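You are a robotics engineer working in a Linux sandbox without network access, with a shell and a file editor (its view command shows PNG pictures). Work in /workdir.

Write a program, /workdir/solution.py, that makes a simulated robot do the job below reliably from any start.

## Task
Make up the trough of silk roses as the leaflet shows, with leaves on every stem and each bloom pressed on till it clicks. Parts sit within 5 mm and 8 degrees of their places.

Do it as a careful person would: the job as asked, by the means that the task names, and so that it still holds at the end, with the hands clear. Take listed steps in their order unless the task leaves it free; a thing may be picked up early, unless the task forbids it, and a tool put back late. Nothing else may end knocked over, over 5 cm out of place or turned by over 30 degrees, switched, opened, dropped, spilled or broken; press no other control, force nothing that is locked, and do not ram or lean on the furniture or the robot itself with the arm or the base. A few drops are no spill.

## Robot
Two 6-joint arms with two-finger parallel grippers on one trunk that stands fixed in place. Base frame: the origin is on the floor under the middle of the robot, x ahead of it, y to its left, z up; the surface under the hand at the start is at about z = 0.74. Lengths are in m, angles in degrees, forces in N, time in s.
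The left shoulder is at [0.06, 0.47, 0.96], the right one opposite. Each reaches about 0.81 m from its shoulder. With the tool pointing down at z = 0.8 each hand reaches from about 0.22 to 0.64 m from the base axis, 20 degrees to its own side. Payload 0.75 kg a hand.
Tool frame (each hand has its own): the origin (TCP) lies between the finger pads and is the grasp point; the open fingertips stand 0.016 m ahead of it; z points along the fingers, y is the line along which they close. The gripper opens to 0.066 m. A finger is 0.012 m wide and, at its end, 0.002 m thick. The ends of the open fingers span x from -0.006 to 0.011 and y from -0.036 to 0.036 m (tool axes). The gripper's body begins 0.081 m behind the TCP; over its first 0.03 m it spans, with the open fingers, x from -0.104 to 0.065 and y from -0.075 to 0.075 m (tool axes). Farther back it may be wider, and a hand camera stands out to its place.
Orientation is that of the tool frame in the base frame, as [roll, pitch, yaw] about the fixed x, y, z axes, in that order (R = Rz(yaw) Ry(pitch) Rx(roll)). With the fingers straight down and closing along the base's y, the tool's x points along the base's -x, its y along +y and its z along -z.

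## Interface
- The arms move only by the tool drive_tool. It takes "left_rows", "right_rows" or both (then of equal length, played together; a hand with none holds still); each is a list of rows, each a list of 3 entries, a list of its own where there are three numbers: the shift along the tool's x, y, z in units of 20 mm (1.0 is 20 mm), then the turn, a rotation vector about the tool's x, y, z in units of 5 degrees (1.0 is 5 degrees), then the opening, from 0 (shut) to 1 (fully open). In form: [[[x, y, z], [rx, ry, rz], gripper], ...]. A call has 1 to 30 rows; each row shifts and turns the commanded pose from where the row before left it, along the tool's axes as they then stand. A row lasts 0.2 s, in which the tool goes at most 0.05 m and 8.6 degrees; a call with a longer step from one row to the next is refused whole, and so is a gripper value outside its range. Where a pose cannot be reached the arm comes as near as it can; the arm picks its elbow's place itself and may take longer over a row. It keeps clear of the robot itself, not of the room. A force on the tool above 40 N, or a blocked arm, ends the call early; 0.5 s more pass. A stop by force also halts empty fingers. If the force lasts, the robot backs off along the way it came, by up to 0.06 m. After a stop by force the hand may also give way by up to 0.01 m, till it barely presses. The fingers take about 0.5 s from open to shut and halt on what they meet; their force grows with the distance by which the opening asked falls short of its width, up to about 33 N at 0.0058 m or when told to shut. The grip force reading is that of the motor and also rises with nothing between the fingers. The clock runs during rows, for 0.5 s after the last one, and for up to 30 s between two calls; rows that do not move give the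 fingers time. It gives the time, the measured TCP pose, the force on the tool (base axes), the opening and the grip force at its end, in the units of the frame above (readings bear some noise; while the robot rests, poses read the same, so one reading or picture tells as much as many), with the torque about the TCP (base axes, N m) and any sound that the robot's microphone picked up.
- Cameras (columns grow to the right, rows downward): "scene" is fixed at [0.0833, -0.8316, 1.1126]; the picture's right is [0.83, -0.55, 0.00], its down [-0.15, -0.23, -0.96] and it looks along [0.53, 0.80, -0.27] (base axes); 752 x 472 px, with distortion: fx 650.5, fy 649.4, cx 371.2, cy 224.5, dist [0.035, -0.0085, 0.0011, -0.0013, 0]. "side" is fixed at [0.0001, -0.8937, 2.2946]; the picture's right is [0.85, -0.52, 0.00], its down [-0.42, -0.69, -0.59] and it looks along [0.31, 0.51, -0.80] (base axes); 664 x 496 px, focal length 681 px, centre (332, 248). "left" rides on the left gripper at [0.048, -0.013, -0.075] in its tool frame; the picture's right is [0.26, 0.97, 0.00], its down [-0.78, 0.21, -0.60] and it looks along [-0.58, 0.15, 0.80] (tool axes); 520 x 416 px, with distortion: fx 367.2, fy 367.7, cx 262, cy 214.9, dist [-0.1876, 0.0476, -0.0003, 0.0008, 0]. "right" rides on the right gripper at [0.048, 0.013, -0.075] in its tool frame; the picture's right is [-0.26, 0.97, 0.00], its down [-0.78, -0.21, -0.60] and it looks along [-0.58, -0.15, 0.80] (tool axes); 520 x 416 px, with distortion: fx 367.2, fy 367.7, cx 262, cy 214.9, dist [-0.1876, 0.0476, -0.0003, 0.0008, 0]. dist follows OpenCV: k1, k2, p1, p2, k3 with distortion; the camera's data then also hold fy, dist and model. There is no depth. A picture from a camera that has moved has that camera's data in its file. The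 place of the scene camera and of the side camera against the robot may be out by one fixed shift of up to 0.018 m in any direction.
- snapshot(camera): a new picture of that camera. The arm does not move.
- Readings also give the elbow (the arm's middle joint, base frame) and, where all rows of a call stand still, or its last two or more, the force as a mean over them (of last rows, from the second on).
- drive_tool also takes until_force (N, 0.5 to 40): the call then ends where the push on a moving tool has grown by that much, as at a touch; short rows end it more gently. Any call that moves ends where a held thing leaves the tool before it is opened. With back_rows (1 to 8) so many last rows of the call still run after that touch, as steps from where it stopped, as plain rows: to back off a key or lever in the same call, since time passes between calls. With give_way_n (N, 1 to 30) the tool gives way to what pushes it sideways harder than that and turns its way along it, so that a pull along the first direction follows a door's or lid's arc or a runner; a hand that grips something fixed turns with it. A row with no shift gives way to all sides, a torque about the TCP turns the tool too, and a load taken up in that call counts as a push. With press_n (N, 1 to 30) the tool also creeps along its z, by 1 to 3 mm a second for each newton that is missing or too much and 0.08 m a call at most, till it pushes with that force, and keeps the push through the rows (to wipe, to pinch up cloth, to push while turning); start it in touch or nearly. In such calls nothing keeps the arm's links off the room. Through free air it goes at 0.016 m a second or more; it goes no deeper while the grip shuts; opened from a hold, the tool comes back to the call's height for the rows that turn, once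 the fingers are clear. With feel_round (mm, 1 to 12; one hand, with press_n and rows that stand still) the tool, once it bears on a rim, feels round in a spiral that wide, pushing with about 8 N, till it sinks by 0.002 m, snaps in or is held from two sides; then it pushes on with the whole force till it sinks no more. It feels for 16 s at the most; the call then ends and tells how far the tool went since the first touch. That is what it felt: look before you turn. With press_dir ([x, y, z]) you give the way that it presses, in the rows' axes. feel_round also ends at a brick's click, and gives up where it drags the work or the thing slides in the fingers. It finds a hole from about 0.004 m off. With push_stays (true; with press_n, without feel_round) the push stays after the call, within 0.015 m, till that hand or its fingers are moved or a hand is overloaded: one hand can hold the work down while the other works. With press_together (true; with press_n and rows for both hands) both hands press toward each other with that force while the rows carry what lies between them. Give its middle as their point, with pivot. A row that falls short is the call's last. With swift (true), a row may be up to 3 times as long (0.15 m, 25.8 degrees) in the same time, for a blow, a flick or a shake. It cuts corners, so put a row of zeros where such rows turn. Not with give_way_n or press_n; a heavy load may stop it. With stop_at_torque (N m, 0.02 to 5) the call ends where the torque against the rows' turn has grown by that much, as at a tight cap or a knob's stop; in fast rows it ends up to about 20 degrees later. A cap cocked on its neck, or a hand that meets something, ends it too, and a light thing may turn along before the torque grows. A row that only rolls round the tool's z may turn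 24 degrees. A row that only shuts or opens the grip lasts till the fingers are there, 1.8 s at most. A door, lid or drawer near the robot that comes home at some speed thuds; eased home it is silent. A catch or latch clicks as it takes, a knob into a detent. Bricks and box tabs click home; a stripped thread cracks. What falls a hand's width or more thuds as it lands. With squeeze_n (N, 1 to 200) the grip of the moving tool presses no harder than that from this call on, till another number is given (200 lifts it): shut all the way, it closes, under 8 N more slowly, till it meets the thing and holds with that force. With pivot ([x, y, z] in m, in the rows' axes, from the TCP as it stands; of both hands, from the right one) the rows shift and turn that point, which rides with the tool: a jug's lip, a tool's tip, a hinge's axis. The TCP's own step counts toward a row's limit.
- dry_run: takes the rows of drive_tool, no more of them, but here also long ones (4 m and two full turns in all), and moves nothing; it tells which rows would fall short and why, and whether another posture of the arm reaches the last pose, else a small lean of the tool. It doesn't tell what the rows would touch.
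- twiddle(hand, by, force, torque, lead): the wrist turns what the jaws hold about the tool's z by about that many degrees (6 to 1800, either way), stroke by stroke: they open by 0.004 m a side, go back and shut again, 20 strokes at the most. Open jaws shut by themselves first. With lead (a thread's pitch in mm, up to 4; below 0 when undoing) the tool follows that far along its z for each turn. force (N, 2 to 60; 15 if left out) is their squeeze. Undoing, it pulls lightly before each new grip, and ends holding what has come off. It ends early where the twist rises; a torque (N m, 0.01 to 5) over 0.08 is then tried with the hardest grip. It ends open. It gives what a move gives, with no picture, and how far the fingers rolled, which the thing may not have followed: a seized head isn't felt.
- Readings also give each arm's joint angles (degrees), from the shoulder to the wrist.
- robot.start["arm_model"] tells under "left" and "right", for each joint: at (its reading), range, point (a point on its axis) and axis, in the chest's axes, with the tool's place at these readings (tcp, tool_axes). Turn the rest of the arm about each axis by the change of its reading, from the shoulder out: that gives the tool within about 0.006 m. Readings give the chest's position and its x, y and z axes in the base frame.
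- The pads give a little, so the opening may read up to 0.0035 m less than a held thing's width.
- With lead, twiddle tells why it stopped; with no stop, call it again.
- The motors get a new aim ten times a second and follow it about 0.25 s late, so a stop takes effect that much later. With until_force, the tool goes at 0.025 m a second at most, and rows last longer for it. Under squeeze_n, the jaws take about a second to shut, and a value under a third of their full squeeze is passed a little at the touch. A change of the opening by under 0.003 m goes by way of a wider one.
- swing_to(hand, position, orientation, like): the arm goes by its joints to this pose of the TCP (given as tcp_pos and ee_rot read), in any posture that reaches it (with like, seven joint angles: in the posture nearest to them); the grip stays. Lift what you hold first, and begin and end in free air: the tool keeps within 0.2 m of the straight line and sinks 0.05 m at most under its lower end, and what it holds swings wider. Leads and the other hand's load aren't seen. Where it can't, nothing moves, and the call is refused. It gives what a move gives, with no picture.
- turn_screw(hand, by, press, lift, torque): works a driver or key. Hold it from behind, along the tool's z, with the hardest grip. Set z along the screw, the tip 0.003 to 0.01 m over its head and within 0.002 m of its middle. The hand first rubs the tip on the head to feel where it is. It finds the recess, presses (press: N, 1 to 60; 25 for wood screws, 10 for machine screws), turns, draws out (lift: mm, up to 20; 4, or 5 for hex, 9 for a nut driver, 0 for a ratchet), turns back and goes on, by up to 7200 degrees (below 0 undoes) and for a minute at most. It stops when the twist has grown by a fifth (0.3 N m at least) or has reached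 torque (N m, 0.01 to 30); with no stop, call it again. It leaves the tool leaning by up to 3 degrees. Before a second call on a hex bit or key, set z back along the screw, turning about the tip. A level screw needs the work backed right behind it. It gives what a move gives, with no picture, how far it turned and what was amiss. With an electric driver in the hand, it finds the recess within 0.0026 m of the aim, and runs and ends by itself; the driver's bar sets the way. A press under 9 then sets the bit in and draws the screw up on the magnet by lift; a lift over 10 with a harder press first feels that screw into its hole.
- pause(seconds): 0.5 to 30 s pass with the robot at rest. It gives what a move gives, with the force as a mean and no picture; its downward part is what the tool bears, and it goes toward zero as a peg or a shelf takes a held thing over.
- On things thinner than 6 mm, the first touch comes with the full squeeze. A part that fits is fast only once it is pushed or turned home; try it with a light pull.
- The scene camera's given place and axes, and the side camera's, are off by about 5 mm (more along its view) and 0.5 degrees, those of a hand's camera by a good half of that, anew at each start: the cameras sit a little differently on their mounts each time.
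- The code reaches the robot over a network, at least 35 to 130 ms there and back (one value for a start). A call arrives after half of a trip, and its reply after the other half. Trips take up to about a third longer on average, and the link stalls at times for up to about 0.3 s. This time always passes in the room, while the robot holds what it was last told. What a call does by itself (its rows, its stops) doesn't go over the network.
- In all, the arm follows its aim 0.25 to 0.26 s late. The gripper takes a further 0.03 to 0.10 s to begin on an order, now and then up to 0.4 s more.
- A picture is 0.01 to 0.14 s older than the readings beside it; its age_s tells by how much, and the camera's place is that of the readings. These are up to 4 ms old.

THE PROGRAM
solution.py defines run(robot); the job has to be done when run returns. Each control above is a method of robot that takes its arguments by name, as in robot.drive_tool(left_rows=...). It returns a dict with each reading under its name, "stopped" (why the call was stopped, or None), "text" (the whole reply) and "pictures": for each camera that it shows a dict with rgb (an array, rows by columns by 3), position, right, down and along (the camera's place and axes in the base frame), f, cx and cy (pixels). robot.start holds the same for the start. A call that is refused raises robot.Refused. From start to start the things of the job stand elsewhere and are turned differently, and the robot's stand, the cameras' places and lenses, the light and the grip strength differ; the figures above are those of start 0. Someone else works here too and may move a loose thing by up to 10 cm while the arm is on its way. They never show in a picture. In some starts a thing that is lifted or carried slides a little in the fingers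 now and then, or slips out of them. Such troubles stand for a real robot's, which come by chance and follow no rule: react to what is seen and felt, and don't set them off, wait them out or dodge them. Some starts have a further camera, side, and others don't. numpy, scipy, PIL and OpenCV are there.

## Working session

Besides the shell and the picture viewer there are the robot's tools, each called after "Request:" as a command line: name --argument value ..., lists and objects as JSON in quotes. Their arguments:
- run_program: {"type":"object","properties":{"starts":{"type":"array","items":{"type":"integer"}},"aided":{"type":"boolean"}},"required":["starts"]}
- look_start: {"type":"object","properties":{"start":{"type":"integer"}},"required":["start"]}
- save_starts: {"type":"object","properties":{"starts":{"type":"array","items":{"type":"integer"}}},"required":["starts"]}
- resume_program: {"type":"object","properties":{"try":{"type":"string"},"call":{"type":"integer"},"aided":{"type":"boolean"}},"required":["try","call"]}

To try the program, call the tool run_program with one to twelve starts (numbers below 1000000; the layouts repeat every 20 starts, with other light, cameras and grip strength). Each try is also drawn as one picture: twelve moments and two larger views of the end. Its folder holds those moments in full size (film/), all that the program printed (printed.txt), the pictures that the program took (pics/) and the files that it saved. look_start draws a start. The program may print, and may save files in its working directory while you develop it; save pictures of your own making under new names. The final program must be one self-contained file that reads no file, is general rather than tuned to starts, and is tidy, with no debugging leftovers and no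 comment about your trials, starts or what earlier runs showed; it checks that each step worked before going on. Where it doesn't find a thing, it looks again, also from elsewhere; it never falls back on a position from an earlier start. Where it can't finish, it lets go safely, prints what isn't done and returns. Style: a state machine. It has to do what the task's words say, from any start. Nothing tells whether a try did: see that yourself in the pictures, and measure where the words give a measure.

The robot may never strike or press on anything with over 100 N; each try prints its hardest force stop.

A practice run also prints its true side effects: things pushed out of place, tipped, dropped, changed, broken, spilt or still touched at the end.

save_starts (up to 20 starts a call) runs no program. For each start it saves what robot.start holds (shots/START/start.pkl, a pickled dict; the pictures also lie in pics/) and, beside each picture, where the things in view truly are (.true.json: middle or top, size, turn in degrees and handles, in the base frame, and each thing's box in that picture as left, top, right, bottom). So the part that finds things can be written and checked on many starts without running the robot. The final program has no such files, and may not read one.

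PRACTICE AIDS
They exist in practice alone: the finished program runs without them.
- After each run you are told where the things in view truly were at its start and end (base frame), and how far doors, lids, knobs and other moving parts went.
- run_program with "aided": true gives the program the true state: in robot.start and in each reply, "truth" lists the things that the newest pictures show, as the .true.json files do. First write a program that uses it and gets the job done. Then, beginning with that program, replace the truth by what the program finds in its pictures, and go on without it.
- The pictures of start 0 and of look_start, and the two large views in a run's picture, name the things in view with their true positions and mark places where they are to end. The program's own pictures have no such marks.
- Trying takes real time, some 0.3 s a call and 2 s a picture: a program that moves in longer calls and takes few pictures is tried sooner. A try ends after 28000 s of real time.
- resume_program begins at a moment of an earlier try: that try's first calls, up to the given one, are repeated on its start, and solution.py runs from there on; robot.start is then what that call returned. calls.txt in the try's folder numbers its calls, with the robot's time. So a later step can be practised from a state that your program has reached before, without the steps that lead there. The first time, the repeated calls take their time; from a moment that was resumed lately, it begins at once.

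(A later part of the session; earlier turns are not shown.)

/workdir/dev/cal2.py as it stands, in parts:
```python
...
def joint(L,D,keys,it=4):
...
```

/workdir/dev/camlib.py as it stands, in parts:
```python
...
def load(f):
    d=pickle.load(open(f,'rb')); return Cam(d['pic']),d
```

```bash
mkdir -p /workdir/src; cd /workdir/src; cat > a_geom.py <<'E'
import cv2
import numpy as np
from scipy.ndimage import map_coordinates, maximum_filter
from scipy.spatial.transform import Rotation

DEG = np.pi / 180
UP = np.array([0.0, 0.0, 1.0])
HANDS = ("left", "right")
OTHER = {"left": "right", "right": "left"}
SIDE = {"left": 1, "right": -1}


# ---------------------------------------------------------------- geometry

def unit(v):
    v = np.asarray(v, float)
    return v / np.linalg.norm(v, axis=-1, keepdims=True)


def cross(a, b):
    return a[..., [1, 2, 0]] * b[..., [2, 0, 1]] - a[..., [2, 0, 1]] * b[..., [1, 2, 0]]


def rot(vector):
    return cv2.Rodrigues(np.asarray(vector, float))[0]


def rotvec(R):
    return Rotation.from_matrix(R).as_rotvec()


def orthonormal(M):
    u, _, vt = np.linalg.svd(M)
    return u @ vt


def heading(degrees):
    return np.array([np.cos(degrees * DEG), np.sin(degrees * DEG), 0.0])


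def bearing(v):
    return np.arctan2(v[1], v[0]) / DEG


def tool_axes(azimuth, dip, roll=0.0):
    """Fingers pointing along an azimuth, dipped below the level; the camera is on the lower side."""
    z = heading(azimuth) * np.cos(dip * DEG) - UP * np.sin(dip * DEG)
    y = heading(azimuth + 90)
    return np.column_stack([cross(y, z), y, z]) @ rot(UP * roll * DEG)


def grid(x, y, z):
    return np.stack(np.broadcast_arrays(x[:, None], y[None, :], z), -1)


E
cat > b_arm.py <<'E'
# ---------------------------------------------------------------- arms

JOINTS = [0, 1, 3, 4, 5, 6]
# Errors of an arm, found anew by the survey: joint zeros, camera shift and turn on its mount,
# shift and tilt of the arm's foot, and bending of shoulder and elbow per N m.
ZERO, CAM_SHIFT, CAM_TURN, FOOT_SHIFT, FOOT_TILT, BEND = (
    slice(0, 6), slice(6, 9), slice(9, 12), slice(12, 15), slice(15, 17), slice(17, 19))
ERROR_SPREAD = np.r_[np.array([1, 0.6, 0.6, 2.5, 1.5, 2]) * DEG, [0.003] * 3, [0.35 * DEG] * 3,
                     [0.005] * 3, [0.3 * DEG] * 2, [0.02 * DEG] * 2]
LINK_MASS = np.array([0, 0.8, 0.7, 0.4, 0.3, 0.6])
# How far a joint's command must lead it: constant, per N m of weight, friction, friction per N m.
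LEAD = DEG * np.array([[0, 0, 0.13, 0], [0, -0.125, 0.55, 0.075], [0, -0.11, 0.2, 0.04],
                       [0, -1.2, 0.13, 0], [0, -0.1, 0.25, 0], [0, 0, 0.24, 0]])
LEAD_SPREAD = DEG * np.array([[0.03, 0, 0.05, 0], [0.1, 0.02, 0.15, 0.02], [0.1, 0.02, 0.1, 0.02],
                              [0.1, 0.3, 0.05, 0], [0.1, 0.2, 0.1, 0], [0.05, 0, 0.05, 0]])
LEAD_NOISE = DEG * np.array([0.06, 0.08, 0.15, 0.5, 0.22, 0.5])
JOINT_SLACK = DEG * np.array([0.015, 0.03, 0.04, 0.3, 0.08, 0.3])


class Arm:
    """One arm: its kinematics, its calibration and the friction of its joints."""

    def __init__(self, start, hand):
        model, chest = start["arm_model"][hand], np.array(start["chest position"])
        self.hand = hand
        self.at = np.array(model["at"])[JOINTS] * DEG
        self.limits = np.array(model["range"])[JOINTS] * DEG
        self.points = np.array(model["point"])[JOINTS] + chest
        self.axes = unit(np.array(model["axis"])[JOINTS])
        self.tcp = np.array(model["tcp"]) + chest
        self.tool = orthonormal(np.array(model["tool_axes"]).T)
        self.shoulder = self.points[1]
        self.error = np.zeros(len(ERROR_SPREAD))
        self.lead_terms = LEAD.copy()
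        self.lead_cov = np.array([np.diag(s ** 2) for s in LEAD_SPREAD])
        self.grip = 1.0
        self.read(start)
        self.aim(self.q)
        p, R = self.chain(self.q)[:2]
        camera = start["pictures"][hand]
        self.mount = (R.T @ (camera["position"] - p),
                      R.T @ orthonormal(np.column_stack([camera[k] for k in ("right", "down", "along")])))

    def chain(self, q):
        """Tool place and axes by the maker's model, with each joint's point and axis."""
        R, t, points, axes = np.eye(3), np.zeros(3), [], []
        for point, axis, angle in zip(self.points, self.axes, q - self.at):
            points.append(R @ point + t)
            axes.append(R @ axis)
            turn = rot(axis * angle)
            t, R = t + R @ (point - turn @ point), R @ turn
        return R @ self.tcp + t, R @ self.tool, np.array(points), np.array(axes)

    def weight(self, q):
        """Torque of the arm's own weight about each joint."""
        p, R, points, axes = self.chain(q)
        centres = np.vstack([points[1], (points[1:5] + points[2:6]) / 2, p - 0.11 * R[:, 2]])
        moments = np.triu(np.tile(LINK_MASS, (6, 1)))
        levers = moments @ centres - moments.sum(1)[:, None] * points
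        return (cross(levers, -9.8 * UP) * axes).sum(1)

    def true_chain(self, q, weight=None):
        e = self.error
        weight = self.weight(q) if weight is None else weight
        p, R, points, axes = self.chain(q + e[ZERO] + np.r_[0, e[BEND] * weight[1:3], 0, 0, 0])
        tilt = rot(np.r_[e[FOOT_TILT], 0])
        origin = self.shoulder + e[FOOT_SHIFT] - tilt @ self.shoulder
        return tilt @ p + origin, tilt @ R, points @ tilt.T + origin, axes @ tilt.T

    def pose(self, q=None):
        """Where the tool truly is."""
        return self.true_chain(self.q if q is None else q)[:2]

    def true_mount(self):
        return self.mount[0] + self.error[CAM_SHIFT], rot(self.error[CAM_TURN]) @ self.mount[1]

    def camera(self, q, weight=None):
        p, R = self.true_chain(q, weight)[:2]
        place, axes = self.true_mount()
        return p + R @ place, R @ axes

    def solve(self, p, R, q=None, true=True):
        """Joint readings that put the tool at a pose, and how far short they fall."""
        q = np.array(self.q if q is None else q)
        for _ in range(60):
            now, axes_now, points, axes = self.true_chain(q) if true else self.chain(q)
            miss = np.r_[p - now, 0.2 * rotvec(R @ axes_now.T)]
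            if np.linalg.norm(miss) < 2e-5:
                break
            J = np.vstack([cross(axes, now - points).T, 0.2 * axes.T])
            step = np.linalg.solve(J.T @ J + 1e-5 * np.eye(6), J.T @ miss)
            q = np.clip(q + step * min(1, 0.3 / np.abs(step).max()), *self.limits.T)
        return q, np.linalg.norm(miss)

    def azimuth(self, point):
        return bearing(point - self.shoulder)

    def read(self, reply):
        """Joint angles from all readings together, which is finer than the angles' own readings."""
        h = self.hand
        told = np.array(reply[h + "_joint angles"])[JOINTS] * DEG
        R = Rotation.from_euler("xyz", reply[h + "_ee_rot"], degrees=True).as_matrix()
        p, axes_now, points, axes = self.chain(told)
        J = np.vstack([cross(axes, p - points).T / 1e-4, axes.T / 6e-4, np.eye(6) / 1e-3])
        miss = np.r_[(reply[h + "_tcp_pos"] - p) / 1e-4, rotvec(R @ axes_now.T) / 6e-4, np.zeros(6)]
        self.q = told + np.linalg.lstsq(J, miss, rcond=None)[0]
        self.width = reply[h + "_gripper_width"]
        self.force = np.array(reply[h + "_wrist_force"])

    def aim(self, command):
        self.command = command
        self.commanded = self.chain(command)[:2]

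    def lead_basis(self, q, sense):
        weight = self.weight(q)
        return np.c_[np.ones(6), weight, sense, sense * np.abs(weight)]

    def lead(self, q, sense):
        return (self.lead_basis(q, sense) * self.lead_terms).sum(1)

    def learn(self, before, sense):
        """Update the friction terms of the joints that a free move has just driven."""
        basis, moved = self.lead_basis(self.q, sense), self.q - before
        for j in np.flatnonzero(sense):
            P = self.lead_cov[j]
            P[0, 0] += (0.015 * DEG) ** 2 + (min(np.abs(moved).max(), 0.5) * 0.1 * DEG) ** 2
            surprise = self.command[j] - self.q[j] - basis[j] @ self.lead_terms[j]
            if abs(surprise) < 0.6 * DEG + 2 * LEAD_NOISE[j] and (
                    moved[j] * sense[j] > 0.05 * DEG or surprise * sense[j] > 0):
                gain = P @ basis[j] / (basis[j] @ P @ basis[j] + LEAD_NOISE[j] ** 2)
                self.lead_terms[j] += gain * surprise
                P -= np.outer(gain, basis[j] @ P)

    def commands(self, postures):
        """Joint commands that lead each joint by its friction along a list of postures."""
        held, sense, out = self.q, np.zeros(6), []
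        for q in postures:
            moves = np.abs(q - held) > JOINT_SLACK
            sense = np.where(moves, np.sign(q - held), sense)
            held = np.where(moves | ((q - held) * sense > 0), q, held)
            out.append(held + self.lead(held, sense))
        return out, sense

    def rows(self, commands):
        out = []
        for command in commands:
            p0, R0 = self.commanded
            self.aim(command)
            p, R = self.commanded
            out.append([(R0.T @ (p - p0) / 0.02).tolist(), (rotvec(R0.T @ R) / DEG / 5).tolist(), self.grip])
        return out


E
cat > c_view.py <<'E'
# ---------------------------------------------------------------- pictures

class View:
    """A picture of a hand's camera, placed in the room by its arm's calibration."""

    def __init__(self, arm, picture):
        self.arm, self.width = arm, arm.width
        self.rgb = picture["rgb"].astype(np.float32)
        self.K = np.array([[picture["f"], 0, picture["cx"]],
                           [0, picture.get("fy", picture["f"]), picture["cy"]], [0, 0, 1.0]])
        self.dist = np.array(picture.get("dist", np.zeros(5)), float)
        R = orthonormal(np.column_stack([picture[k] for k in ("right", "down", "along")])) @ arm.mount[1].T
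        self.q = arm.solve(picture["position"] - R @ arm.mount[0], R, true=False)[0]
        self.weight = arm.weight(self.q)
        self.place()

    def place(self):
        self.p, self.R = self.arm.camera(self.q, self.weight)

    def pixels(self, x):
        """Pixels of points given in the camera's axes."""
        z = np.maximum(x[..., 2], 1e-4)
        a, b = x[..., 0] / z, x[..., 1] / z
        r2 = a * a + b * b
        k1, k2, p1, p2, _ = self.dist
        gain = 1 + k1 * r2 + k2 * r2 * r2
        u = np.stack([a * gain + 2 * p1 * a * b + p2 * (r2 + 2 * a * a),
                      b * gain + p1 * (r2 + 2 * b * b) + 2 * p2 * a * b], -1)
        return np.where((r2 < 2)[..., None], u * self.K[[0, 1], [0, 1]] + self.K[:2, 2], -99)

    def project(self, points):
        return self.pixels((points - self.p) @ self.R)

    def sample(self, points, image=None):
        """What the picture shows at a 2-D array of points; 0 outside the picture."""
        u = self.project(points).astype(np.float32)
        return cv2.remap(self.rgb if image is None else image, u[..., 0], u[..., 1], cv2.INTER_LINEAR)


def at_pixels(image, u):
    return map_coordinates(image, [u[..., 1], u[..., 0]], order=1, mode="nearest")


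def peak(score):
    """The highest place of a 2-D score, between its cells; None at the border."""
    i, j = np.unravel_index(score.argmax(), score.shape)
    if not (0 < i < score.shape[0] - 1 and 0 < j < score.shape[1] - 1):
        return None
    lines = score[i - 1:i + 2, j], score[i, j - 1:j + 2]
    return np.array([i, j]) + [0.5 * (a - c) / min(a - 2 * b + c, -1e-9) for a, b, c in lines]


# Outer radius, brightness around it, and the mix of colours in which a ring shows best.
RING_LOOK = {"eyelet": (0.0066, 0.3, [0, 0, 1]), "hub": (0.0062, 0.45, [0, 0.4, 0.6])}


def ring_template(kind, step):
    outer, around, _ = RING_LOOK[kind]
    k = np.arange(-int(0.009 / step), int(0.009 / step) + 1) * step
    r = np.hypot(k[:, None], k)
    beyond = lambda radius: np.clip((r - radius) / 0.0014 + 0.5, 0, 1)
    return (beyond(0.0034) + beyond(outer) * (around - 1)).astype(np.float32)


def find_rings(view, kind, z, near=None, radius=0.03):
    """Middles of the holder's eyelets or of the whorls' hubs, taken to lie level at height z."""
    height = view.p[2] - z
    reach = min(height / np.tan(22 * DEG), np.sqrt(max(0.55 ** 2 - height ** 2, 0)))
    middle, half = (view.p, reach) if near is None else (near, radius + 0.01)
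    if half < 0.015 or height < 0.02:
        return []
    x, y = (np.arange(c - half, c + half, 0.001) for c in middle[:2])
    grey = view.rgb @ np.float32(RING_LOOK[kind][2])
    template = ring_template(kind, 0.001)
    score = cv2.matchTemplate(view.sample(grid(x, y, z), grey), template, cv2.TM_CCOEFF_NORMED)
    circles = np.array([heading(a) for a in range(0, 360, 15)]) * np.array([0.0012, 0.005, 0.0095])[:, None, None]
    fine, found = np.arange(-28, 29) * 0.0004, []
    for i, j in np.argwhere((score > 0.5) & (score == maximum_filter(score, 9))) + len(template) // 2:
        c = np.array([x[i], y[j], z])
        hole, ring, around = view.sample(c + circles) + 6
        green = around[:, 1] > 1.08 * np.maximum(around[:, 0], around[:, 2])
        white = np.median(ring[:, 0]) > 1.75 * np.median(around[:, 0])
        if (np.hypot(*(c - view.p)[:2]) > reach or green.mean() < 0.85 or white != (kind == "eyelet")
                or np.percentile(ring[:, 1], 10) < 1.15 * hole[:, 1].mean()):
            continue
        close = cv2.matchTemplate(view.sample(c + grid(fine, fine, 0), grey), ring_template(kind, 0.0004),
                                  cv2.TM_CCOEFF_NORMED)
        best = peak(close)
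        if best is not None and close.max() > 0.7:
            found.append(c + np.r_[(best - (len(close) - 1) / 2) * 0.0004, 0])
    return found


E
cat > d_cal.py <<'E'
# ---------------------------------------------------------------- calibration

# Three straight outline edges of a finger, as (tool x, outward from the pad, tool z) at both ends.
FINGER_EDGES = 0.001 * np.array([[[8.5, 3.63, 12.76], [15.52, 17.86, -21.03]],
                                 [[7.4, 0.13, 15.48], [-0.04, -0.02, 15.18]],
                                 [[-3.0, 0.38, 11.58], [-21.16, 5.43, -39.47]]])
RING_HEIGHT = {"eyelet": 0.0553, "hub": 0.018}


def finger_points(width):
    along = np.linspace(0, 1, 14)[:, None]
    edge = FINGER_EDGES[:, :1] + along * (FINGER_EDGES[:, 1:] - FINGER_EDGES[:, :1]) + [0, width / 2, 0]
    return np.stack([edge, edge * [1, -1, 1]])


def fit_mount(arm, views):
    """Find the camera's seat on the hand from the open fingers' outline; gives its information matrix."""
    view = views[0]
    image = cv2.GaussianBlur(np.max([v.rgb.mean(2) for v in views], 0), (0, 0), 0.7)
    points, free = finger_points(view.width), np.r_[CAM_SHIFT, CAM_TURN]

    def project(x, e):
        return view.pixels((x - arm.mount[0] - e[:3]) @ rot(e[3:]) @ arm.mount[1])

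    e = np.zeros(6)
    for span in (30, 15, 8, 4, 3):
        u = project(points, e)
        normal = unit(np.gradient(u, axis=2))[..., ::-1] * [1, -1]
        inside = project(points.mean((1, 2), keepdims=True) * [1, 1, 0], e)
        normal *= np.sign(((u - inside) * normal).sum(-1))[:, :, :1, None]
        steps = np.arange(-span, span + 0.01, 0.25)
        line = u[..., None, :] + normal[..., None, :] * steps[:, None]
        dark, light = (at_pixels(image, line + s * normal[..., None, :]) for s in (-1, 1))
        rise = (light - dark) * (dark < 130)
        share = np.maximum(rise - 0.6 * rise.max(-1, keepdims=True), 0) + 1e-9
        offset = (share * steps).sum(-1) / share.sum(-1)
        seen = (rise.max(-1) > 25) & (u > 4).all(-1) & (u < np.array(image.shape[::-1]) - 5).all(-1)
        J = np.stack([((project(points, e + 1e-6 * d) - u) * normal).sum(-1)[seen] for d in np.eye(6)], -1) / 1e-6
        step = np.zeros(6)
        for _ in range(8):
            trust = 1 / (1 + ((offset[seen] - J @ step) / (span / 5)) ** 2)
            information = (J.T * trust) @ J
            prior = np.diag(ERROR_SPREAD[free] ** -2)
            step = np.linalg.solve(information + prior, (J.T * trust) @ offset[seen] - prior @ e)
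        e += step
    arm.error[free] = e
    return e, information + prior


class Landmarks:
    """Rings seen from many postures; adjusts their places and the arms' errors together."""

    def __init__(self, arms, board):
        self.arms, self.board = arms, board
        self.kinds, self.places, self.sightings, self.mounts = [], [], [], {}

    def note(self, view, index, point):
        self.sightings.append((view, index, unit((point - view.p) @ view.R)))

    def match(self, view, found, gate, known):
        """Tie a view's rings to known landmarks by their common shift; the others become new ones."""
        def pairs(shift):
            return [(i, k) for i, (kind, point) in enumerate(found) for k in known
                    if self.kinds[k] == kind and np.hypot(*(self.places[k] - point - shift)[:2]) < min(gate, 0.012)]

        shifts = [self.places[k] - point for _, point in found for k in known]
        shifts = [s for s in shifts if np.hypot(*s[:2]) < gate] + [np.zeros(3)]
        shift = max(shifts, key=lambda s: len(pairs(s)) - np.hypot(*s[:2]) / 0.03)
        tied = dict(pairs(shift))
        for i, (kind, point) in enumerate(found):
            if i not in tied and all(np.hypot(*(self.places[k] - point - shift)[:2]) > 0.025 for k in known):
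                tied[i] = len(self.places)
                self.kinds.append(kind)
                self.places.append(point + shift)
            if i in tied:
                self.note(view, tied[i], point)
        return set(tied.values())

    def equations(self):
        """Misses in pixels of all sightings, and their slopes by each unknown."""
        n = len(ERROR_SPREAD)
        J = np.zeros((len(self.sightings), 3, 2 * n + 1 + 3 * len(self.places)))
        miss, slopes = np.zeros((len(self.sightings), 3)), {}
        for row, (view, k, ray) in enumerate(self.sightings):
            arm = view.arm
            if view not in slopes:
                view.place()
                _, R, points, axes = arm.true_chain(view.q, view.weight)
                turn = np.vstack([axes, np.zeros((3, 3)), R.T, np.zeros((3, 3)), np.eye(3)[:2],
                                  axes[1:3] * view.weight[1:3, None]])
                about = np.vstack([points, [view.p] * 9, points[[1, 1, 1, 2]]])
                shift = cross(turn, view.p - about)
                shift[CAM_SHIFT], shift[FOOT_SHIFT] = R.T, np.eye(3)
                slopes[view] = shift, turn
            shift, turn = slopes[view]
            sight = self.places[k] - view.p
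            across = (np.eye(3) - np.outer(ray, ray)) @ view.R.T * view.K[0, 0] / np.linalg.norm(sight)
            miss[row] = across @ sight
            first = n * HANDS.index(arm.hand)
            J[row, :, first:first + n] = -across @ (shift + cross(turn, sight)).T
            J[row, :, 2 * n + 1 + 3 * k:2 * n + 4 + 3 * k] = across
        return miss, J

    def adjust(self, rounds, scale):
        """Gauss-Newton steps; gives the misses before the last one."""
        n = len(ERROR_SPREAD)
        for _ in range(rounds):
            miss, J = self.equations()
            size = np.linalg.norm(miss, axis=1)
            trust = 1 / np.sqrt(1 + (size / scale) ** 2) / 0.3
            A, b = (J * trust[:, None, None]).reshape(-1, J.shape[2]), (miss * trust[:, None]).ravel()
            H, g = A.T @ A, A.T @ b
            for i, hand in enumerate(HANDS):
                prior, mean, own = np.diag(ERROR_SPREAD ** -2), np.zeros(n), slice(i * n, i * n + n)
                mean[6:12], prior[6:12, 6:12] = self.mounts[hand]
                H[own, own] += prior
                g[own] += prior @ (self.arms[hand].error - mean)
            H[2 * n:, 2 * n:] += np.eye(len(H) - 2 * n) / 0.1 ** 2
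            for k, (kind, place) in enumerate(zip(self.kinds, self.places)):
                level = np.zeros(len(H))
                level[[2 * n, 2 * n + 3 + 3 * k]] = np.array([-1, 1]) / 0.0003
                H += np.outer(level, level)
                g += level * (place[2] - self.board - RING_HEIGHT[kind]) / 0.0003
            step = -np.linalg.solve(H, g)
            for i, hand in enumerate(HANDS):
                self.arms[hand].error += step[i * n:i * n + n]
            self.board += step[2 * n]
            self.places = list(np.reshape(self.places, (-1, 3)) + step[2 * n + 1:].reshape(-1, 3))
        self.information = H
        return size

    def rings_in(self, view):
        view.place()
        return [(kind, c) for kind, height in RING_HEIGHT.items()
                for c in find_rings(view, kind, self.board + height)]

    def calibrate(self, views):
        """Each arm alone first, then both on the same landmarks. Gives the misses in pixels."""
        for arm in self.arms.values():
            arm.error[:] = 0
            self.mounts[arm.hand] = fit_mount(arm, [v for v in views if v.arm is arm])
        own = {hand: set() for hand in HANDS}
        for view in views:
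            own[view.arm.hand] |= self.match(view, self.rings_in(view), 0.04, own[view.arm.hand])
            if self.sightings:
                self.adjust(3, 10)
        left, right = ([k for k in own[hand] if self.kinds[k] == "eyelet"] for hand in HANDS)
        gaps = {(a, b): self.places[a] - self.places[b] for a in left for b in right}
        twins = max(([pair for pair, gap in gaps.items() if np.linalg.norm(gap - shift) < 0.012]
                     for shift in gaps.values() if np.linalg.norm(shift) < 0.05), key=len, default=[])
        if len(twins) < 3:
            return np.array([np.inf])
        same = {b: a for a, b in twins}
        self.sightings = [(view, same.get(k, k), ray) for view, k, ray in self.sightings]
        self.adjust(3, 100)
        self.adjust(4, 2)
        self.kinds, self.places, self.sightings = [], [], []
        for view in views:
            self.match(view, self.rings_in(view), 0.005, range(len(self.places)))
        return self.adjust(5, 0.7)


E
cd ..; cat > dev/lib.py <<'E'
import glob,pickle,time,sys,os
_src=''.join(open(f).read() for f in sorted(glob.glob('/workdir/src/[a-y]_*.py')))
open('/workdir/tmp/_core.py','w').write(_src); sys.path.insert(0,'/workdir/tmp')
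from _core import *
np.set_printoptions(precision=4,suppress=True,linewidth=200)
def start(st): return pickle.load(open(f'/workdir/shots/{st}/start.pkl','rb'))
E
cat > dev/t1.py <<'E'
from lib import *
for st in range(4):
    s=start(st); arms={h:Arm(s,h) for h in HANDS}; V=[]
    for k in range(45):
        for h in HANDS:
            d=pickle.load(open(f'runs/004_start{st}/p_{k:02d}_{h}.pkl','rb')); arms[h].read(d['state']); V.append(View(arms[h],d['pic']))
    t0=time.time(); L=Landmarks(arms,.75); m=L.calibrate(V); print(st,'t',time.time()-t0,len(m),np.percentile(m,[50,90,99]),'board',L.board)
    for h in HANDS:
        e=arms[h].error; print(' ',h,(e[ZERO]/DEG).round(2),(e[CAM_SHIFT]*1e3).round(1),(e[CAM_TURN]/DEG).round(2),(e[FOOT_SHIFT]*1e3).round(1),(e[FOOT_TILT]/DEG).round(2),(e[BEND]/DEG).round(3),'| fingers',(L.mounts[h][0][:3]*1e3).round(1),(L.mounts[h][0][3:]/DEG).round(2))
    print('  ',[(k[0],*(p*1e3).round(1).tolist()) for k,p in sorted(zip(L.kinds,L.places),key=lambda a:a[1][1])])
E
python dev/t1.py
```

```text
0 t 45.944485902786255 253 [0.1615 0.3461 0.5174] board 0.7476757618974982
  left [ 1.1   0.27  0.14 -4.05 -0.68  5.34] [ 2.8  0.3 -4.1] [-0.02 -0.23 -0.47] [-1.7 -1.3  0.1] [0.01 0.  ] [ 0.022 -0.041] | fingers [ 3.   0.5 -4.1] [ 0.08 -0.36 -0.39]
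  right [ 0.    0.26  0.1   0.45 -0.78 -0.55] [ 1.5  0.7 -0.5] [ 0.12 -0.36  0.15] [ 1.7  1.3 -0.1] [0.14 0.03] [0.007 0.001] | fingers [ 1.5  0.7 -0.5] [ 0.12 -0.43  0.12]
   [('h', 441.7, -381.6, 765.7), ('h', 441.5, -306.6, 765.7), ('h', 441.2, -231.6, 765.6), ('e', 461.1, -136.7, 803.0), ('e', 460.8, -76.8, 803.0), ('e', 460.6, -16.8, 803.0), ('e', 460.4, 43.2, 803.0), ('e', 460.2, 103.1, 803.0), ('e', 460.1, 163.0, 802.9), ('h', 469.3, 258.0, 765.7), ('h', 469.0, 333.0, 765.6), ('h', 468.7, 407.9, 765.7)]
1 t 50.17104744911194 258 [0.2386 0.4634 0.9158] board 0.7496792121272118
  left [ 0.92  0.14  0.47 -3.63  0.37 -0.9 ] [0.8 2.2 4.1] [ 0.07 -0.27 -0.23] [-1.3 -2.1  3.1] [ 0.25 -0.07] [ 0.006 -0.003] | fingers [0.8 2.2 4.1] [ 0.05 -0.25 -0.22]
  right [ 0.1  -0.37 -0.11  0.12  1.65 -3.05] [-0.9  3.9 -1.6] [-0.02  0.15 -0.07] [ 1.3  2.1 -3.1] [0.05 0.13] [ 0.012 -0.033] | fingers [-0.7  3.9 -1.4] [-0.06 -0.11 -0.05]
   [('h', 436.9, -381.7, 767.6), ('h', 436.8, -306.7, 767.7), ('h', 436.6, -231.8, 767.6), ('e', 456.2, -137.0, 805.1), ('e', 455.9, -77.3, 805.1), ('e', 455.8, -17.5, 805.1), ('h', 484.9, 42.0, 767.7), ('e', 455.8, 42.3, 804.9), ('e', 455.6, 102.2, 804.9), ('e', 455.5, 162.2, 804.9), ('h', 464.6, 257.4, 767.7), ('h', 464.4, 332.3, 767.6), ('h', 464.1, 407.5, 767.6)]
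2 t 40.83630847930908 264 [0.1545 0.328  0.5453] board 0.7508979247268288
  left [-1.04 -0.05  0.39  2.    0.14  0.63] [ 2.1 -0.8 -4.6] [-0.39  0.14 -0.06] [1.6 1.2 2. ] [-0.16 -0.08] [ 0.007 -0.   ] | fingers [ 2.2 -0.7 -4.4] [-0.28 -0.02 -0.01]
  right [-0.02 -0.28 -0.41  1.33 -1.02 -0.2 ] [ 4.2 -2.  -2.6] [ 0.15 -0.61 -0.14] [-1.6 -1.2 -2. ] [-0.06  0.08] [-0.007 -0.003] | fingers [ 4.  -1.8 -2.9] [ 0.24 -0.43 -0.08]
   [('h', 445.5, -382.2, 768.9), ('h', 444.9, -307.2, 768.9), ('h', 444.4, -232.1, 768.8), ('e', 463.5, -136.9, 806.1), ('e', 463.0, -76.9, 806.2), ('e', 462.5, -17.0, 806.2), ('e', 462.0, 43.0, 806.3), ('e', 461.6, 102.9, 806.2), ('e', 461.2, 162.8, 806.2), ('h', 470.3, 257.9, 768.8), ('h', 469.7, 332.9, 768.9), ('h', 469.1, 407.9, 768.9)]
3 t 37.79622745513916 254 [0.2201 0.4053 0.77  ] board 0.7505659871113178
  left [-0.13  0.   -0.45  1.69 -0.46  3.66] [-1.3 -0.5 -0.6] [0.   0.14 0.19] [-0.2 -0.1 -0.3] [0.01 0.01] [ 0.    -0.001] | fingers [-1.3 -0.5 -0.5] [0.   0.17 0.18]
  right [-0.27 -0.2   0.01 -0.33  1.28  2.29] [-1.8 -2.1  2.9] [ 0.05 -0.06 -0.12] [0.2 0.1 0.3] [-0.29  0.03] [-0.004 -0.007] | fingers [-1.7 -1.9  2.9] [ 0.11 -0.1  -0.05]
   [('h', 437.7, -388.2, 768.5), ('h', 438.3, -313.1, 768.5), ('h', 438.8, -238.0, 768.5), ('e', 459.4, -143.3, 805.9), ('e', 459.7, -83.4, 806.0), ('e', 460.3, -23.4, 805.9), ('e', 460.8, 36.6, 805.8), ('h', 502.3, 65.3, 768.6), ('e', 461.3, 96.5, 805.8), ('e', 461.8, 156.6, 805.8), ('h', 472.5, 251.5, 768.5), ('h', 473.0, 326.5, 768.7), ('h', 473.8, 401.6, 768.6)]
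```

```bash
cd /workdir; python - <<'E'
import re
s=open('src/b_arm.py').read()
s=s.replace('''# Errors of an arm, found anew by the survey: joint zeros, camera shift and turn on its mount,
# shift and tilt of the arm's foot, and bending of shoulder and elbow per N m.
ZERO, CAM_SHIFT, CAM_TURN, FOOT_SHIFT, FOOT_TILT, BEND = (
    slice(0, 6), slice(6, 9), slice(9, 12), slice(12, 15), slice(15, 17), slice(17, 19))''','''# Errors of an arm, found anew by the survey: joint zeros, camera shift and turn on its mount,
# shift and tilt of the arm's foot.
ZERO, CAM_SHIFT, CAM_TURN, FOOT_SHIFT, FOOT_TILT = slice(0, 6), slice(6, 9), slice(9, 12), slice(12, 15), slice(15, 17)''')
s=s.replace("[0.005] * 3, [0.3 * DEG] * 2, [0.02 * DEG] * 2]","[0.005] * 3, [0.1 * DEG] * 2]")
s=s.replace('''    def true_chain(self, q, weight=None):
        e = self.error
        weight = self.weight(q) if weight is None else weight
        p, R, points, axes = self.chain(q + e[ZERO] + np.r_[0, e[BEND] * weight[1:3], 0, 0, 0])''','''    def true_chain(self, q):
        e = self.error
        p, R, points, axes = self.chain(q + e[ZERO])''')
s=s.replace('''    def camera(self, q, weight=None):
        p, R = self.true_chain(q, weight)[:2]''','''    def camera(self, q):
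        p, R = self.pose(q)''')
open('src/b_arm.py','w').write(s)
s=open('src/c_view.py').read()
s=s.replace("        self.weight = arm.weight(self.q)\n","").replace("self.arm.camera(self.q, self.weight)","self.arm.camera(self.q)")
open('src/c_view.py','w').write(s)
s=open('src/d_cal.py').read()
s=s.replace("arm.true_chain(view.q, view.weight)","arm.true_chain(view.q)").replace('''np.eye(3)[:2],
                                  axes[1:3] * view.weight[1:3, None]])''','np.eye(3)[:2]])').replace("points[[1, 1, 1, 2]]","points[[1, 1]]")
open('src/d_cal.py','w').write(s)
E
cat > dev/t2.py <<'E'
from lib import *
s=start(0); arms={h:Arm(s,h) for h in HANDS}; rng=np.random.default_rng(int(sys.argv[1]))
P=np.array([[.46,.01+(k-2.5)*.06,.8043] for k in range(6)]+[[.47,y,.767] for y in(.405,.33,.255)]+[[.44,y,.767] for y in(-.235,-.31,-.385)])
masks={h:cv2.dilate((np.max([pickle.load(open(f'runs/004_start0/p_{k:02d}_{h}.pkl','rb'))['pic']['rgb'].mean(2) for k in range(10)],0)<110).astype(np.uint8),np.ones((41,41)))>0 for h in HANDS}
V0={h:View(arms[h],s['pictures'][h]) for h in HANDS}
import copy
def info(c):
    L=Landmarks(arms,.749); L.places=list(P); L.kinds=['eyelet']*6+['hub']*6; n=[];Q=[]
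    for h in HANDS:
        a=arms[h]; sg=SIDE[h]; p=np.array([c[0],sg*c[1],c[2]]); R=tool_axes(a.azimuth(p)+sg*c[3],c[4],sg*c[5]); q,e=a.solve(p,R,np.radians([a.azimuth(p),10,70,0,50,0]))
        if e>1e-4 or q[2]<28*DEG or abs(q[3])>75*DEG or not 12*DEG<q[4]<110*DEG or np.minimum(q-a.limits[:,0],a.limits[:,1]-q).min()<8*DEG: return None
        v=copy.copy(V0[h]); v.q=q; v.place(); u=v.project(P); d=P-v.p; dist=np.linalg.norm(d,axis=1); ok=(u>25).all(1)&(u<[495,391]).all(1)&(dist<np.where(np.arange(12)<6,.5,.42))&(-d[:,2]/dist>np.where(np.arange(12)<6,.5,.7))
        ks=[k for k in np.flatnonzero(ok) if not masks[h][int(u[k,1]),int(u[k,0])]]
        if len(ks)<3 or min(ks)>5 and len(ks)<3: return None
        for k in ks: L.note(v,k,P[k])
        n.append(len(ks)); Q.append(q)
    m,J=L.equations(); H=0
    for h in HANDS:
        i=[r for r,sg in enumerate(L.sightings) if sg[0].arm.hand==h]; A=J[i].reshape(-1,J.shape[2]); o=17*HANDS.index(h); B=A[:,o:o+6]*.015*DEG
        H=H+A.T@np.linalg.inv(np.eye(len(A))*.2**2+B@B.T)@A
    return H,n,Q[0]
C=[]
while len(C)<700:
    c=[rng.integers(22,58)/100,rng.integers(13,50)/100,rng.choice([1.0,1.0,1.05,1.1,1.15]),rng.integers(-5,6)*10,rng.integers(10,25)*5,rng.integers(-6,7)*15]; r=info(c)
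    if r: C.append((c,*r))
N=71; H0=np.zeros((N,N)); sp=ERROR_SPREAD.copy(); sp[6:9]=.0004; sp[9:12]=.12*DEG; H0[:34,:34]=np.diag(np.r_[sp,sp]**-2); H0[34:,34:]+=np.eye(37)/.01
for k in range(12): l=np.zeros(N); l[[34,37+3*k]]=np.array([-1,1])/.0003; H0+=np.outer(l,l)
G=np.linalg.pinv(np.vstack([np.c_[np.eye(3),np.array([cross(e,p-P.mean(0)) for e in np.eye(3)]).T] for p in P])); W=[]
for h in HANDS:
    a=arms[h]
    for p,dip in(([.58,.16,.88],45),([.58,.04,.92],45),([.58,.15,.8],75),([.58,.35,.85],40),([.45,.33,.77],70),([.45,.0,.9],50)):
        p=np.array(p)*[1,SIDE[h],1]; q=a.solve(p,tool_axes(a.azimuth(p),dip),np.radians([a.azimuth(p),10,70,0,50,0]))[0]; J=np.zeros((3,N)); o=17*HANDS.index(h)
        for i in range(17): a.error[i]=1e-6; J[:,o+i]=(a.pose(q)[0]-a.chain(q)[0])/1e-6; a.error[i]=0
        J[:,35:]=-np.c_[np.eye(3),np.array([cross(e,p-P.mean(0)) for e in np.eye(3)]).T]@G; W.append(J)
W=np.vstack(W)
def cost(H): return np.sqrt(np.einsum('ij,ji->i',W,np.linalg.solve(H,W.T)).reshape(-1,3).sum(1).mean())*1e3
for n in(8,12):
    S=list(rng.integers(0,len(C),n))
    for it in range(3*n):
        i=it%n; H=H0+sum(C[k][1] for j,k in enumerate(S) if j!=i); S[i]=min((k for k in range(len(C)) if k not in S[:i]+S[i+1:]),key=lambda k:cost(H+C[k][1]))
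    H=H0+sum(C[k][1] for k in S); print(n,cost(H)); print((np.sqrt(np.einsum('ij,ji->i',W,np.linalg.solve(H,W.T))).reshape(-1,3)*1e3).round(2)[:6].tolist())
    for k in S: print([float(x) for x in C[k][0]],C[k][2],(C[k][3]/DEG).round())
E
time python dev/t2.py 0
```

```text
8 0.6387137748444784
[[0.35, 0.23, 0.5], [0.44, 0.23, 0.52], [0.17, 0.21, 0.51], [0.34, 0.27, 0.54], [0.22, 0.23, 0.36], [0.38, 0.24, 0.37]]
[0.54, 0.19, 1.0, -50.0, 75.0, 45.0] [6, 6] [ 26.  36.  49.  12.  86. -99.]
[0.34, 0.43, 1.0, 30.0, 60.0, 90.0] [5, 3] [ 22. -28. 133. -25.  55. -35.]
[0.32, 0.13, 1.0, -10.0, 55.0, -30.0] [6, 6] [ 49.  -5. 115.  13.  37.   8.]
[0.47, 0.42, 1.0, 50.0, 120.0, 45.0] [3, 4] [ -2.  26.  70.  20. 107.  -2.]
[0.46, 0.26, 1.0, -30.0, 110.0, 30.0] [5, 5] [ 32.  33.  56.  -9. 109. -58.]
[0.41, 0.41, 1.0, -30.0, 55.0, 75.0] [3, 4] [  -3.  -15.  125.   32.   48. -135.]
[0.45, 0.15, 1.0, 50.0, 70.0, -75.0] [3, 4] [ 46.  21.  74. -17.  74. 135.]
[0.34, 0.13, 1.0, 50.0, 70.0, 90.0] [5, 6] [ 58.   9.  92. -18.  69. -27.]
12 0.5181343699375542
[[0.29, 0.18, 0.42], [0.36, 0.18, 0.44], [0.14, 0.15, 0.42], [0.28, 0.19, 0.44], [0.17, 0.17, 0.28], [0.31, 0.17, 0.31]]
[0.54, 0.19, 1.0, -50.0, 75.0, 45.0] [6, 6] [ 26.  36.  49.  12.  86. -99.]
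[0.57, 0.34, 1.0, -30.0, 95.0, 90.0] [6, 6] [  15.   43.   36.   -3.  106. -120.]
[0.34, 0.43, 1.0, 30.0, 60.0, 90.0] [5, 3] [ 22. -28. 133. -25.  55. -35.]
[0.47, 0.42, 1.0, 50.0, 120.0, 45.0] [3, 4] [ -2.  26.  70.  20. 107.  -2.]
[0.23, 0.13, 1.0, -40.0, 115.0, -60.0] [5, 5] [ 70.  18.  80. -14. 102.  26.]
[0.41, 0.14, 1.0, 50.0, 95.0, 75.0] [6, 6] [ 42.  28.  62.   4.  94. -26.]
[0.41, 0.41, 1.0, -30.0, 55.0, 75.0] [3, 4] [  -3.  -15.  125.   32.   48. -135.]
[0.45, 0.15, 1.0, 50.0, 70.0, -75.0] [3, 4] [ 46.  21.  74. -17.  74. 135.]
[0.25, 0.34, 1.0, -30.0, 50.0, -90.0] [5, 5] [  6. -42. 145.  39.  60.  16.]
[0.54, 0.15, 1.05, -50.0, 60.0, 60.0] [5, 5] [  25.   36.   44.   25.   84. -118.]
[0.32, 0.13, 1.0, -10.0, 55.0, -30.0] [6, 6] [ 49.  -5. 115.  13.  37.   8.]
[0.46, 0.26, 1.0, -30.0, 110.0, 30.0] [5, 5] [ 32.  33.  56.  -9. 109. -58.]
real	0m34.642s
user	0m34.672s
sys	0m0.148s
```

```bash
cd /workdir; cat > src/g_rig.py <<'E'
# ---------------------------------------------------------------- motion

FAST, SLOW = 0.04, 0.008    # m a row


def eased(length):
    """Shares of a way that is `length` full rows long, starting and ending gently."""
    n = int(np.ceil(length))
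    ramp = 2 if length > 3 else 1 if length > 0.5 else 0
    k = np.arange(max(n, 1) + ramp)
    speed = np.minimum(np.minimum(k + 1, k[::-1] + 1), ramp + 1)
    return np.cumsum(speed) / speed.sum()


class Trouble(Exception):
    """A step did not go as planned."""


class Rig:
    """Both arms and their cameras."""

    def __init__(self, robot):
        self.robot = robot
        self.arms = {hand: Arm(robot.start, hand) for hand in HANDS}
        self.sounds = []

    def take(self, reply):
        for arm in self.arms.values():
            arm.read(reply)
        return reply

    def look(self, hand):
        return View(self.arms[hand], self.robot.snapshot(camera=hand)["pictures"][hand])

    def anchor(self, hand):
        """Rows are steps from the commanded pose; a swing on the spot makes that pose known."""
        arm = self.arms[hand]
        arm.aim(arm.q + arm.lead(arm.q, np.zeros(6)))
        p, R = arm.commanded
        angles = Rotation.from_matrix(R).as_euler("xyz", degrees=True)
        self.take(self.robot.swing_to(hand=hand, position=p.tolist(), orientation=angles.tolist()))

    def line(self, hand, poses, speed=FAST, q=None):
        """Postures along straight ways through the poses."""
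        arm, out = self.arms[hand], []
        q = arm.q if q is None else q
        for p, R in poses:
            p0, R0 = arm.pose(q)
            turn = rotvec(R0.T @ R)
            for share in eased(max(np.linalg.norm(p - p0) / speed, np.linalg.norm(turn) / (7 * DEG))):
                q, short = arm.solve(p0 + share * (p - p0), R0 @ rot(share * turn), q)
                if short > 0.002:
                    raise Trouble(f"the {hand} arm can't reach {np.round(p, 3)}")
                out.append(q)
        return out

    def sweep(self, hand, goal, q=None):
        """Postures on the way by the joints to another posture."""
        arm = self.arms[hand]
        q = arm.q if q is None else q
        poses = [arm.chain(q + share * (goal - q))[:2] for share in np.linspace(0, 1, 7)]
        rows = sum(max(np.linalg.norm(b[0] - a[0]) / FAST, np.linalg.norm(rotvec(a[1].T @ b[1])) / (7 * DEG))
                   for a, b in zip(poses, poses[1:]))
        return [q + share * (goal - q) for share in eased(rows)]

    def send(self, commands, **options):
        """Drive through joint commands, splitting steps that are too long for a row."""
        count = max(map(len, commands.values()))
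        rows = {hand: [] for hand in commands}
        for k in range(count):
            steps = {h: (self.arms[h].command, c[min(k, len(c) - 1)]) for h, c in commands.items()}
            parts = 1
            for hand, (_, goal) in steps.items():
                (p0, R0), (p, R) = self.arms[hand].commanded, self.arms[hand].chain(goal)[:2]
                need = max(np.linalg.norm(p - p0) / 0.048, np.linalg.norm(rotvec(R0.T @ R)) / (8.2 * DEG))
                parts = max(parts, int(np.ceil(need)))
            for hand, (first, goal) in steps.items():
                rows[hand] += self.arms[hand].rows(np.linspace(first, goal, parts + 1)[1:])
        for k in range(0, len(rows[hand]), 30):
            reply = self.take(self.robot.drive_tool(**{h + "_rows": r[k:k + 30] for h, r in rows.items()}, **options))
            if reply["stopped"] or "out of reach" in reply["text"]:
                for hand in commands:
                    self.anchor(hand)
                raise Trouble(reply["stopped"] or "out of reach")
        return reply

    def play(self, paths, free=True, **options):
        """Follow lists of postures, then leave each command in the middle of its joint's friction."""
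        commands, senses, before = {}, {}, {}
        for hand, postures in paths.items():
            arm = self.arms[hand]
            led, senses[hand] = arm.commands(postures)
            commands[hand] = led + [led[-1], led[-1], postures[-1] + arm.lead(postures[-1], np.zeros(6))]
            before[hand] = arm.q
        reply = self.send(commands, **options)
        if free:
            for hand in paths:
                self.arms[hand].learn(before[hand], commands[hand][-2], senses[hand])
        return reply

    def move(self, speed=FAST, free=True, **poses):
        return self.play({hand: self.line(hand, way, speed) for hand, way in poses.items()}, free)

    def open(self, squeeze=None, **widths):
        for hand, width in widths.items():
            self.arms[hand].grip = float(np.clip(width / 0.066, 0, 1))
        options = {} if squeeze is None else {"squeeze_n": squeeze}
        return self.send({hand: [self.arms[hand].command] * 2 for hand in widths}, **options)


E
python - <<'E'
s=open('/workdir/src/b_arm.py').read()
s=s.replace("def learn(self, before, sense):","def learn(self, before, command, sense):").replace("surprise = self.command[j] - self.q[j]","surprise = command[j] - self.q[j]")
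open('/workdir/src/b_arm.py','w').write(s)
E
cat > dev/t3.py <<'E'
from lib import *
import itertools
S=[[0.54,0.19,1.0,-50,75,45],[0.57,0.34,1.0,-30,95,90],[0.34,0.43,1.0,30,60,90],[0.47,0.42,1.0,50,120,45],[0.23,0.13,1.0,-40,115,-60],[0.41,0.14,1.0,50,95,75],[0.41,0.41,1.0,-30,55,75],[0.45,0.15,1.0,50,70,-75],[0.25,0.34,1.0,-30,50,-90],[0.54,0.15,1.05,-50,60,60],[0.32,0.13,1.0,-10,55,-30],[0.46,0.26,1.0,-30,110,30]]
class R_: start=start(0)
rig=Rig(R_); a=rig.arms['left']; Q=[]
for c in S:
    p=np.array(c[:3]); Q.append(a.solve(p,tool_axes(a.azimuth(p)+c[3],c[4],c[5]),np.radians([a.azimuth(p),10,70,0,50,0]))[0])
Q.append(a.q); n=len(Q); D=np.array([[len(rig.sweep('left',b,c)) for b in Q] for c in Q])
rng=np.random.default_rng(0); best=None
for _ in range(200):
    o=[12]+list(rng.permutation(12))+[12]; L=lambda o:sum(D[i,j] for i,j in zip(o,o[1:])); imp=True
    while imp:
        imp=False
        for i in range(1,12):
            for j in range(i+1,13):
                o2=o[:i]+o[i:j+1][::-1]+o[j+1:]
                if L(o2)<L(o): o=o2; imp=True
    if best is None or L(o)<L(best): best=o
print(best,L(best))
for i,j in zip(best,best[1:]):
    P=np.array([a.chain(q)[0] for q in rig.sweep('left',Q[j],Q[i])]); print(j,S[j] if j<12 else '',(Q[j]/DEG).round().astype(int).tolist(),len(P),P.min(0),P.max(0))
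print(a.limits/DEG)
for st in range(20): s=start(st); print(s['left_tcp_pos'],s['right_tcp_pos'],s['left_ee_rot'],s['right_ee_rot'])
E
python dev/t3.py
```

```text
[12, np.int64(7), np.int64(8), np.int64(10), np.int64(2), np.int64(6), np.int64(9), np.int64(0), np.int64(1), np.int64(11), np.int64(5), np.int64(4), np.int64(3), 12] 125
7 [0.45, 0.15, 1.0, 50, 70, -75] [46, 21, 74, -17, 74, 135] 15 [0.3827 0.15   1.    ] [0.45   0.3265 1.0233]
8 [0.25, 0.34, 1.0, -30, 50, -90] [6, -42, 145, 39, 60, 16] 13 [0.25   0.1601 1.    ] [0.4468 0.34   1.0253]
10 [0.32, 0.13, 1.0, -10, 55, -30] [49, -5, 115, 13, 37, 8] 11 [0.2544 0.13   1.    ] [0.3236 0.3369 1.0076]
2 [0.34, 0.43, 1.0, 30, 60, 90] [22, -28, 133, -25, 55, -35] 11 [0.3237 0.1406 0.9963] [0.3532 0.43   1.    ]
6 [0.41, 0.41, 1.0, -30, 55, 75] [-3, -15, 125, 32, 48, -135] 10 [0.3403 0.4051 0.984 ] [0.41   0.4284 1.    ]
9 [0.54, 0.15, 1.05, -50, 60, 60] [25, 36, 44, 25, 84, -118] 10 [0.4209 0.15   1.0067] [0.5417 0.402  1.0584]
0 [0.54, 0.19, 1.0, -50, 75, 45] [26, 36, 49, 12, 86, -99] 6 [0.54   0.1531 1.    ] [0.5405 0.19   1.0454]
1 [0.57, 0.34, 1.0, -30, 95, 90] [15, 43, 36, -3, 106, -120] 6 [0.5442 0.2021 0.9974] [0.57 0.34 1.  ]
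11 [0.46, 0.26, 1.0, -30, 110, 30] [32, 33, 56, -9, 109, -58] 10 [0.46   0.26   0.9992] [0.5659 0.3356 1.    ]
5 [0.41, 0.14, 1.0, 50, 95, 75] [42, 28, 62, 4, 94, -26] 6 [0.41   0.14   0.9974] [0.4571 0.25   1.    ]
4 [0.23, 0.13, 1.0, -40, 115, -60] [70, 18, 80, -14, 102, 26] 8 [0.23   0.123  0.9962] [0.399  0.1367 1.    ]
3 [0.47, 0.42, 1.0, 50, 120, 45] [-2, 26, 70, 20, 107, -2] 12 [0.2411 0.1352 0.9924] [0.47 0.42 1.  ]
12  [24, -1, 98, 0, 83, 24] 7 [0.3798 0.3299 1.0019] [0.4651 0.4114 1.0237]
[[-175.  175.]
 [-104.   70.]
 [   2.  178.]
 [-175.  175.]
 [-105.  126.]
 [-175.  175.]]
[0.3798, 0.3299, 1.0237] [0.3509, -0.049, 1.0215] [179.7, -0.5, 179.9] [-179.4, -0.4, -179.9]
[0.3472, 0.2336, 1.0267] [0.3393, -0.0992, 0.9902] [179.6, -0.5, 179.9] [-179.5, -0.3, 180.0]
[0.3772, 0.307, 1.0779] [0.3517, -0.0428, 0.9884] [179.8, -0.6, -180.0] [-179.2, -0.4, -179.9]
[0.2678, 0.768, 1.0253] [0.2875, -0.0352, 1.0559] [-178.4, -1.2, -179.9] [-179.3, -0.3, -179.9]
[0.3414, 0.2421, 1.0858] [0.3461, -0.0736, 0.9889] [179.6, -0.3, 179.9] [-179.3, -0.5, -179.9]
[0.3413, 0.2418, 1.0301] [0.2834, -0.0632, 1.0546] [179.6, -0.5, -180.0] [-179.3, -0.3, -179.9]
[0.3845, 0.2914, 1.0872] [0.3464, -0.073, 1.0336] [179.6, -0.5, 180.0] [-179.4, -0.4, -179.9]
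[0.3609, 0.2107, 1.0328] [0.349, -0.0575, 1.0104] [179.7, -0.5, 180.0] [-179.3, -0.5, -179.9]
[0.3925, 0.3264, 1.1008] [0.3495, -0.0563, 1.0099] [179.8, -0.7, 180.0] [-179.3, -0.5, -179.9]
[0.2658, 0.7648, 1.0963] [0.2874, -0.0377, 1.0618] [-179.4, -0.6, -179.9] [-179.3, -0.4, -179.9]
[0.2938, 0.1986, 1.0971] [0.2801, -0.0757, 1.0571] [179.5, -0.3, 180.0] [-179.4, -0.2, -180.0]
[0.3841, 0.2838, 1.015] [0.3468, -0.069, 0.9893] [179.6, -0.5, 180.0] [-179.4, -0.4, -179.9]
[0.3476, 0.2333, 1.0193] [0.3523, -0.0327, 0.9885] [179.6, -0.4, -180.0] [-179.2, -0.5, -179.9]
[0.3002, 0.1887, 1.0994] [0.3397, -0.1, 1.0127] [179.5, -0.3, -180.0] [-179.4, -0.4, 180.0]
[0.3419, 0.2405, 1.0379] [0.3519, -0.0353, 0.9884] [179.6, -0.6, -180.0] [-179.2, -0.4, -179.9]
[0.2995, 0.1893, 1.1092] [0.348, -0.0656, 0.9888] [179.6, -0.5, 180.0] [-179.3, -0.4, -180.0]
[0.3852, 0.2718, 1.023] [0.3457, -0.0765, 0.989] [179.7, -0.5, -180.0] [-179.3, -0.3, 179.9]
[0.4077, 0.327, 1.0686] [0.2832, -0.0633, 1.0467] [179.7, -0.5, -180.0] [-179.4, -0.3, -180.0]
[0.343, 0.2395, 1.0411] [0.2827, -0.0635, 1.0546] [179.6, -0.5, -180.0] [-179.3, -0.4, -179.9]
[0.2896, 0.2051, 1.1096] [0.3462, -0.0727, 0.9895] [179.5, -0.4, 180.0] [-179.4, -0.5, -179.9]
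```

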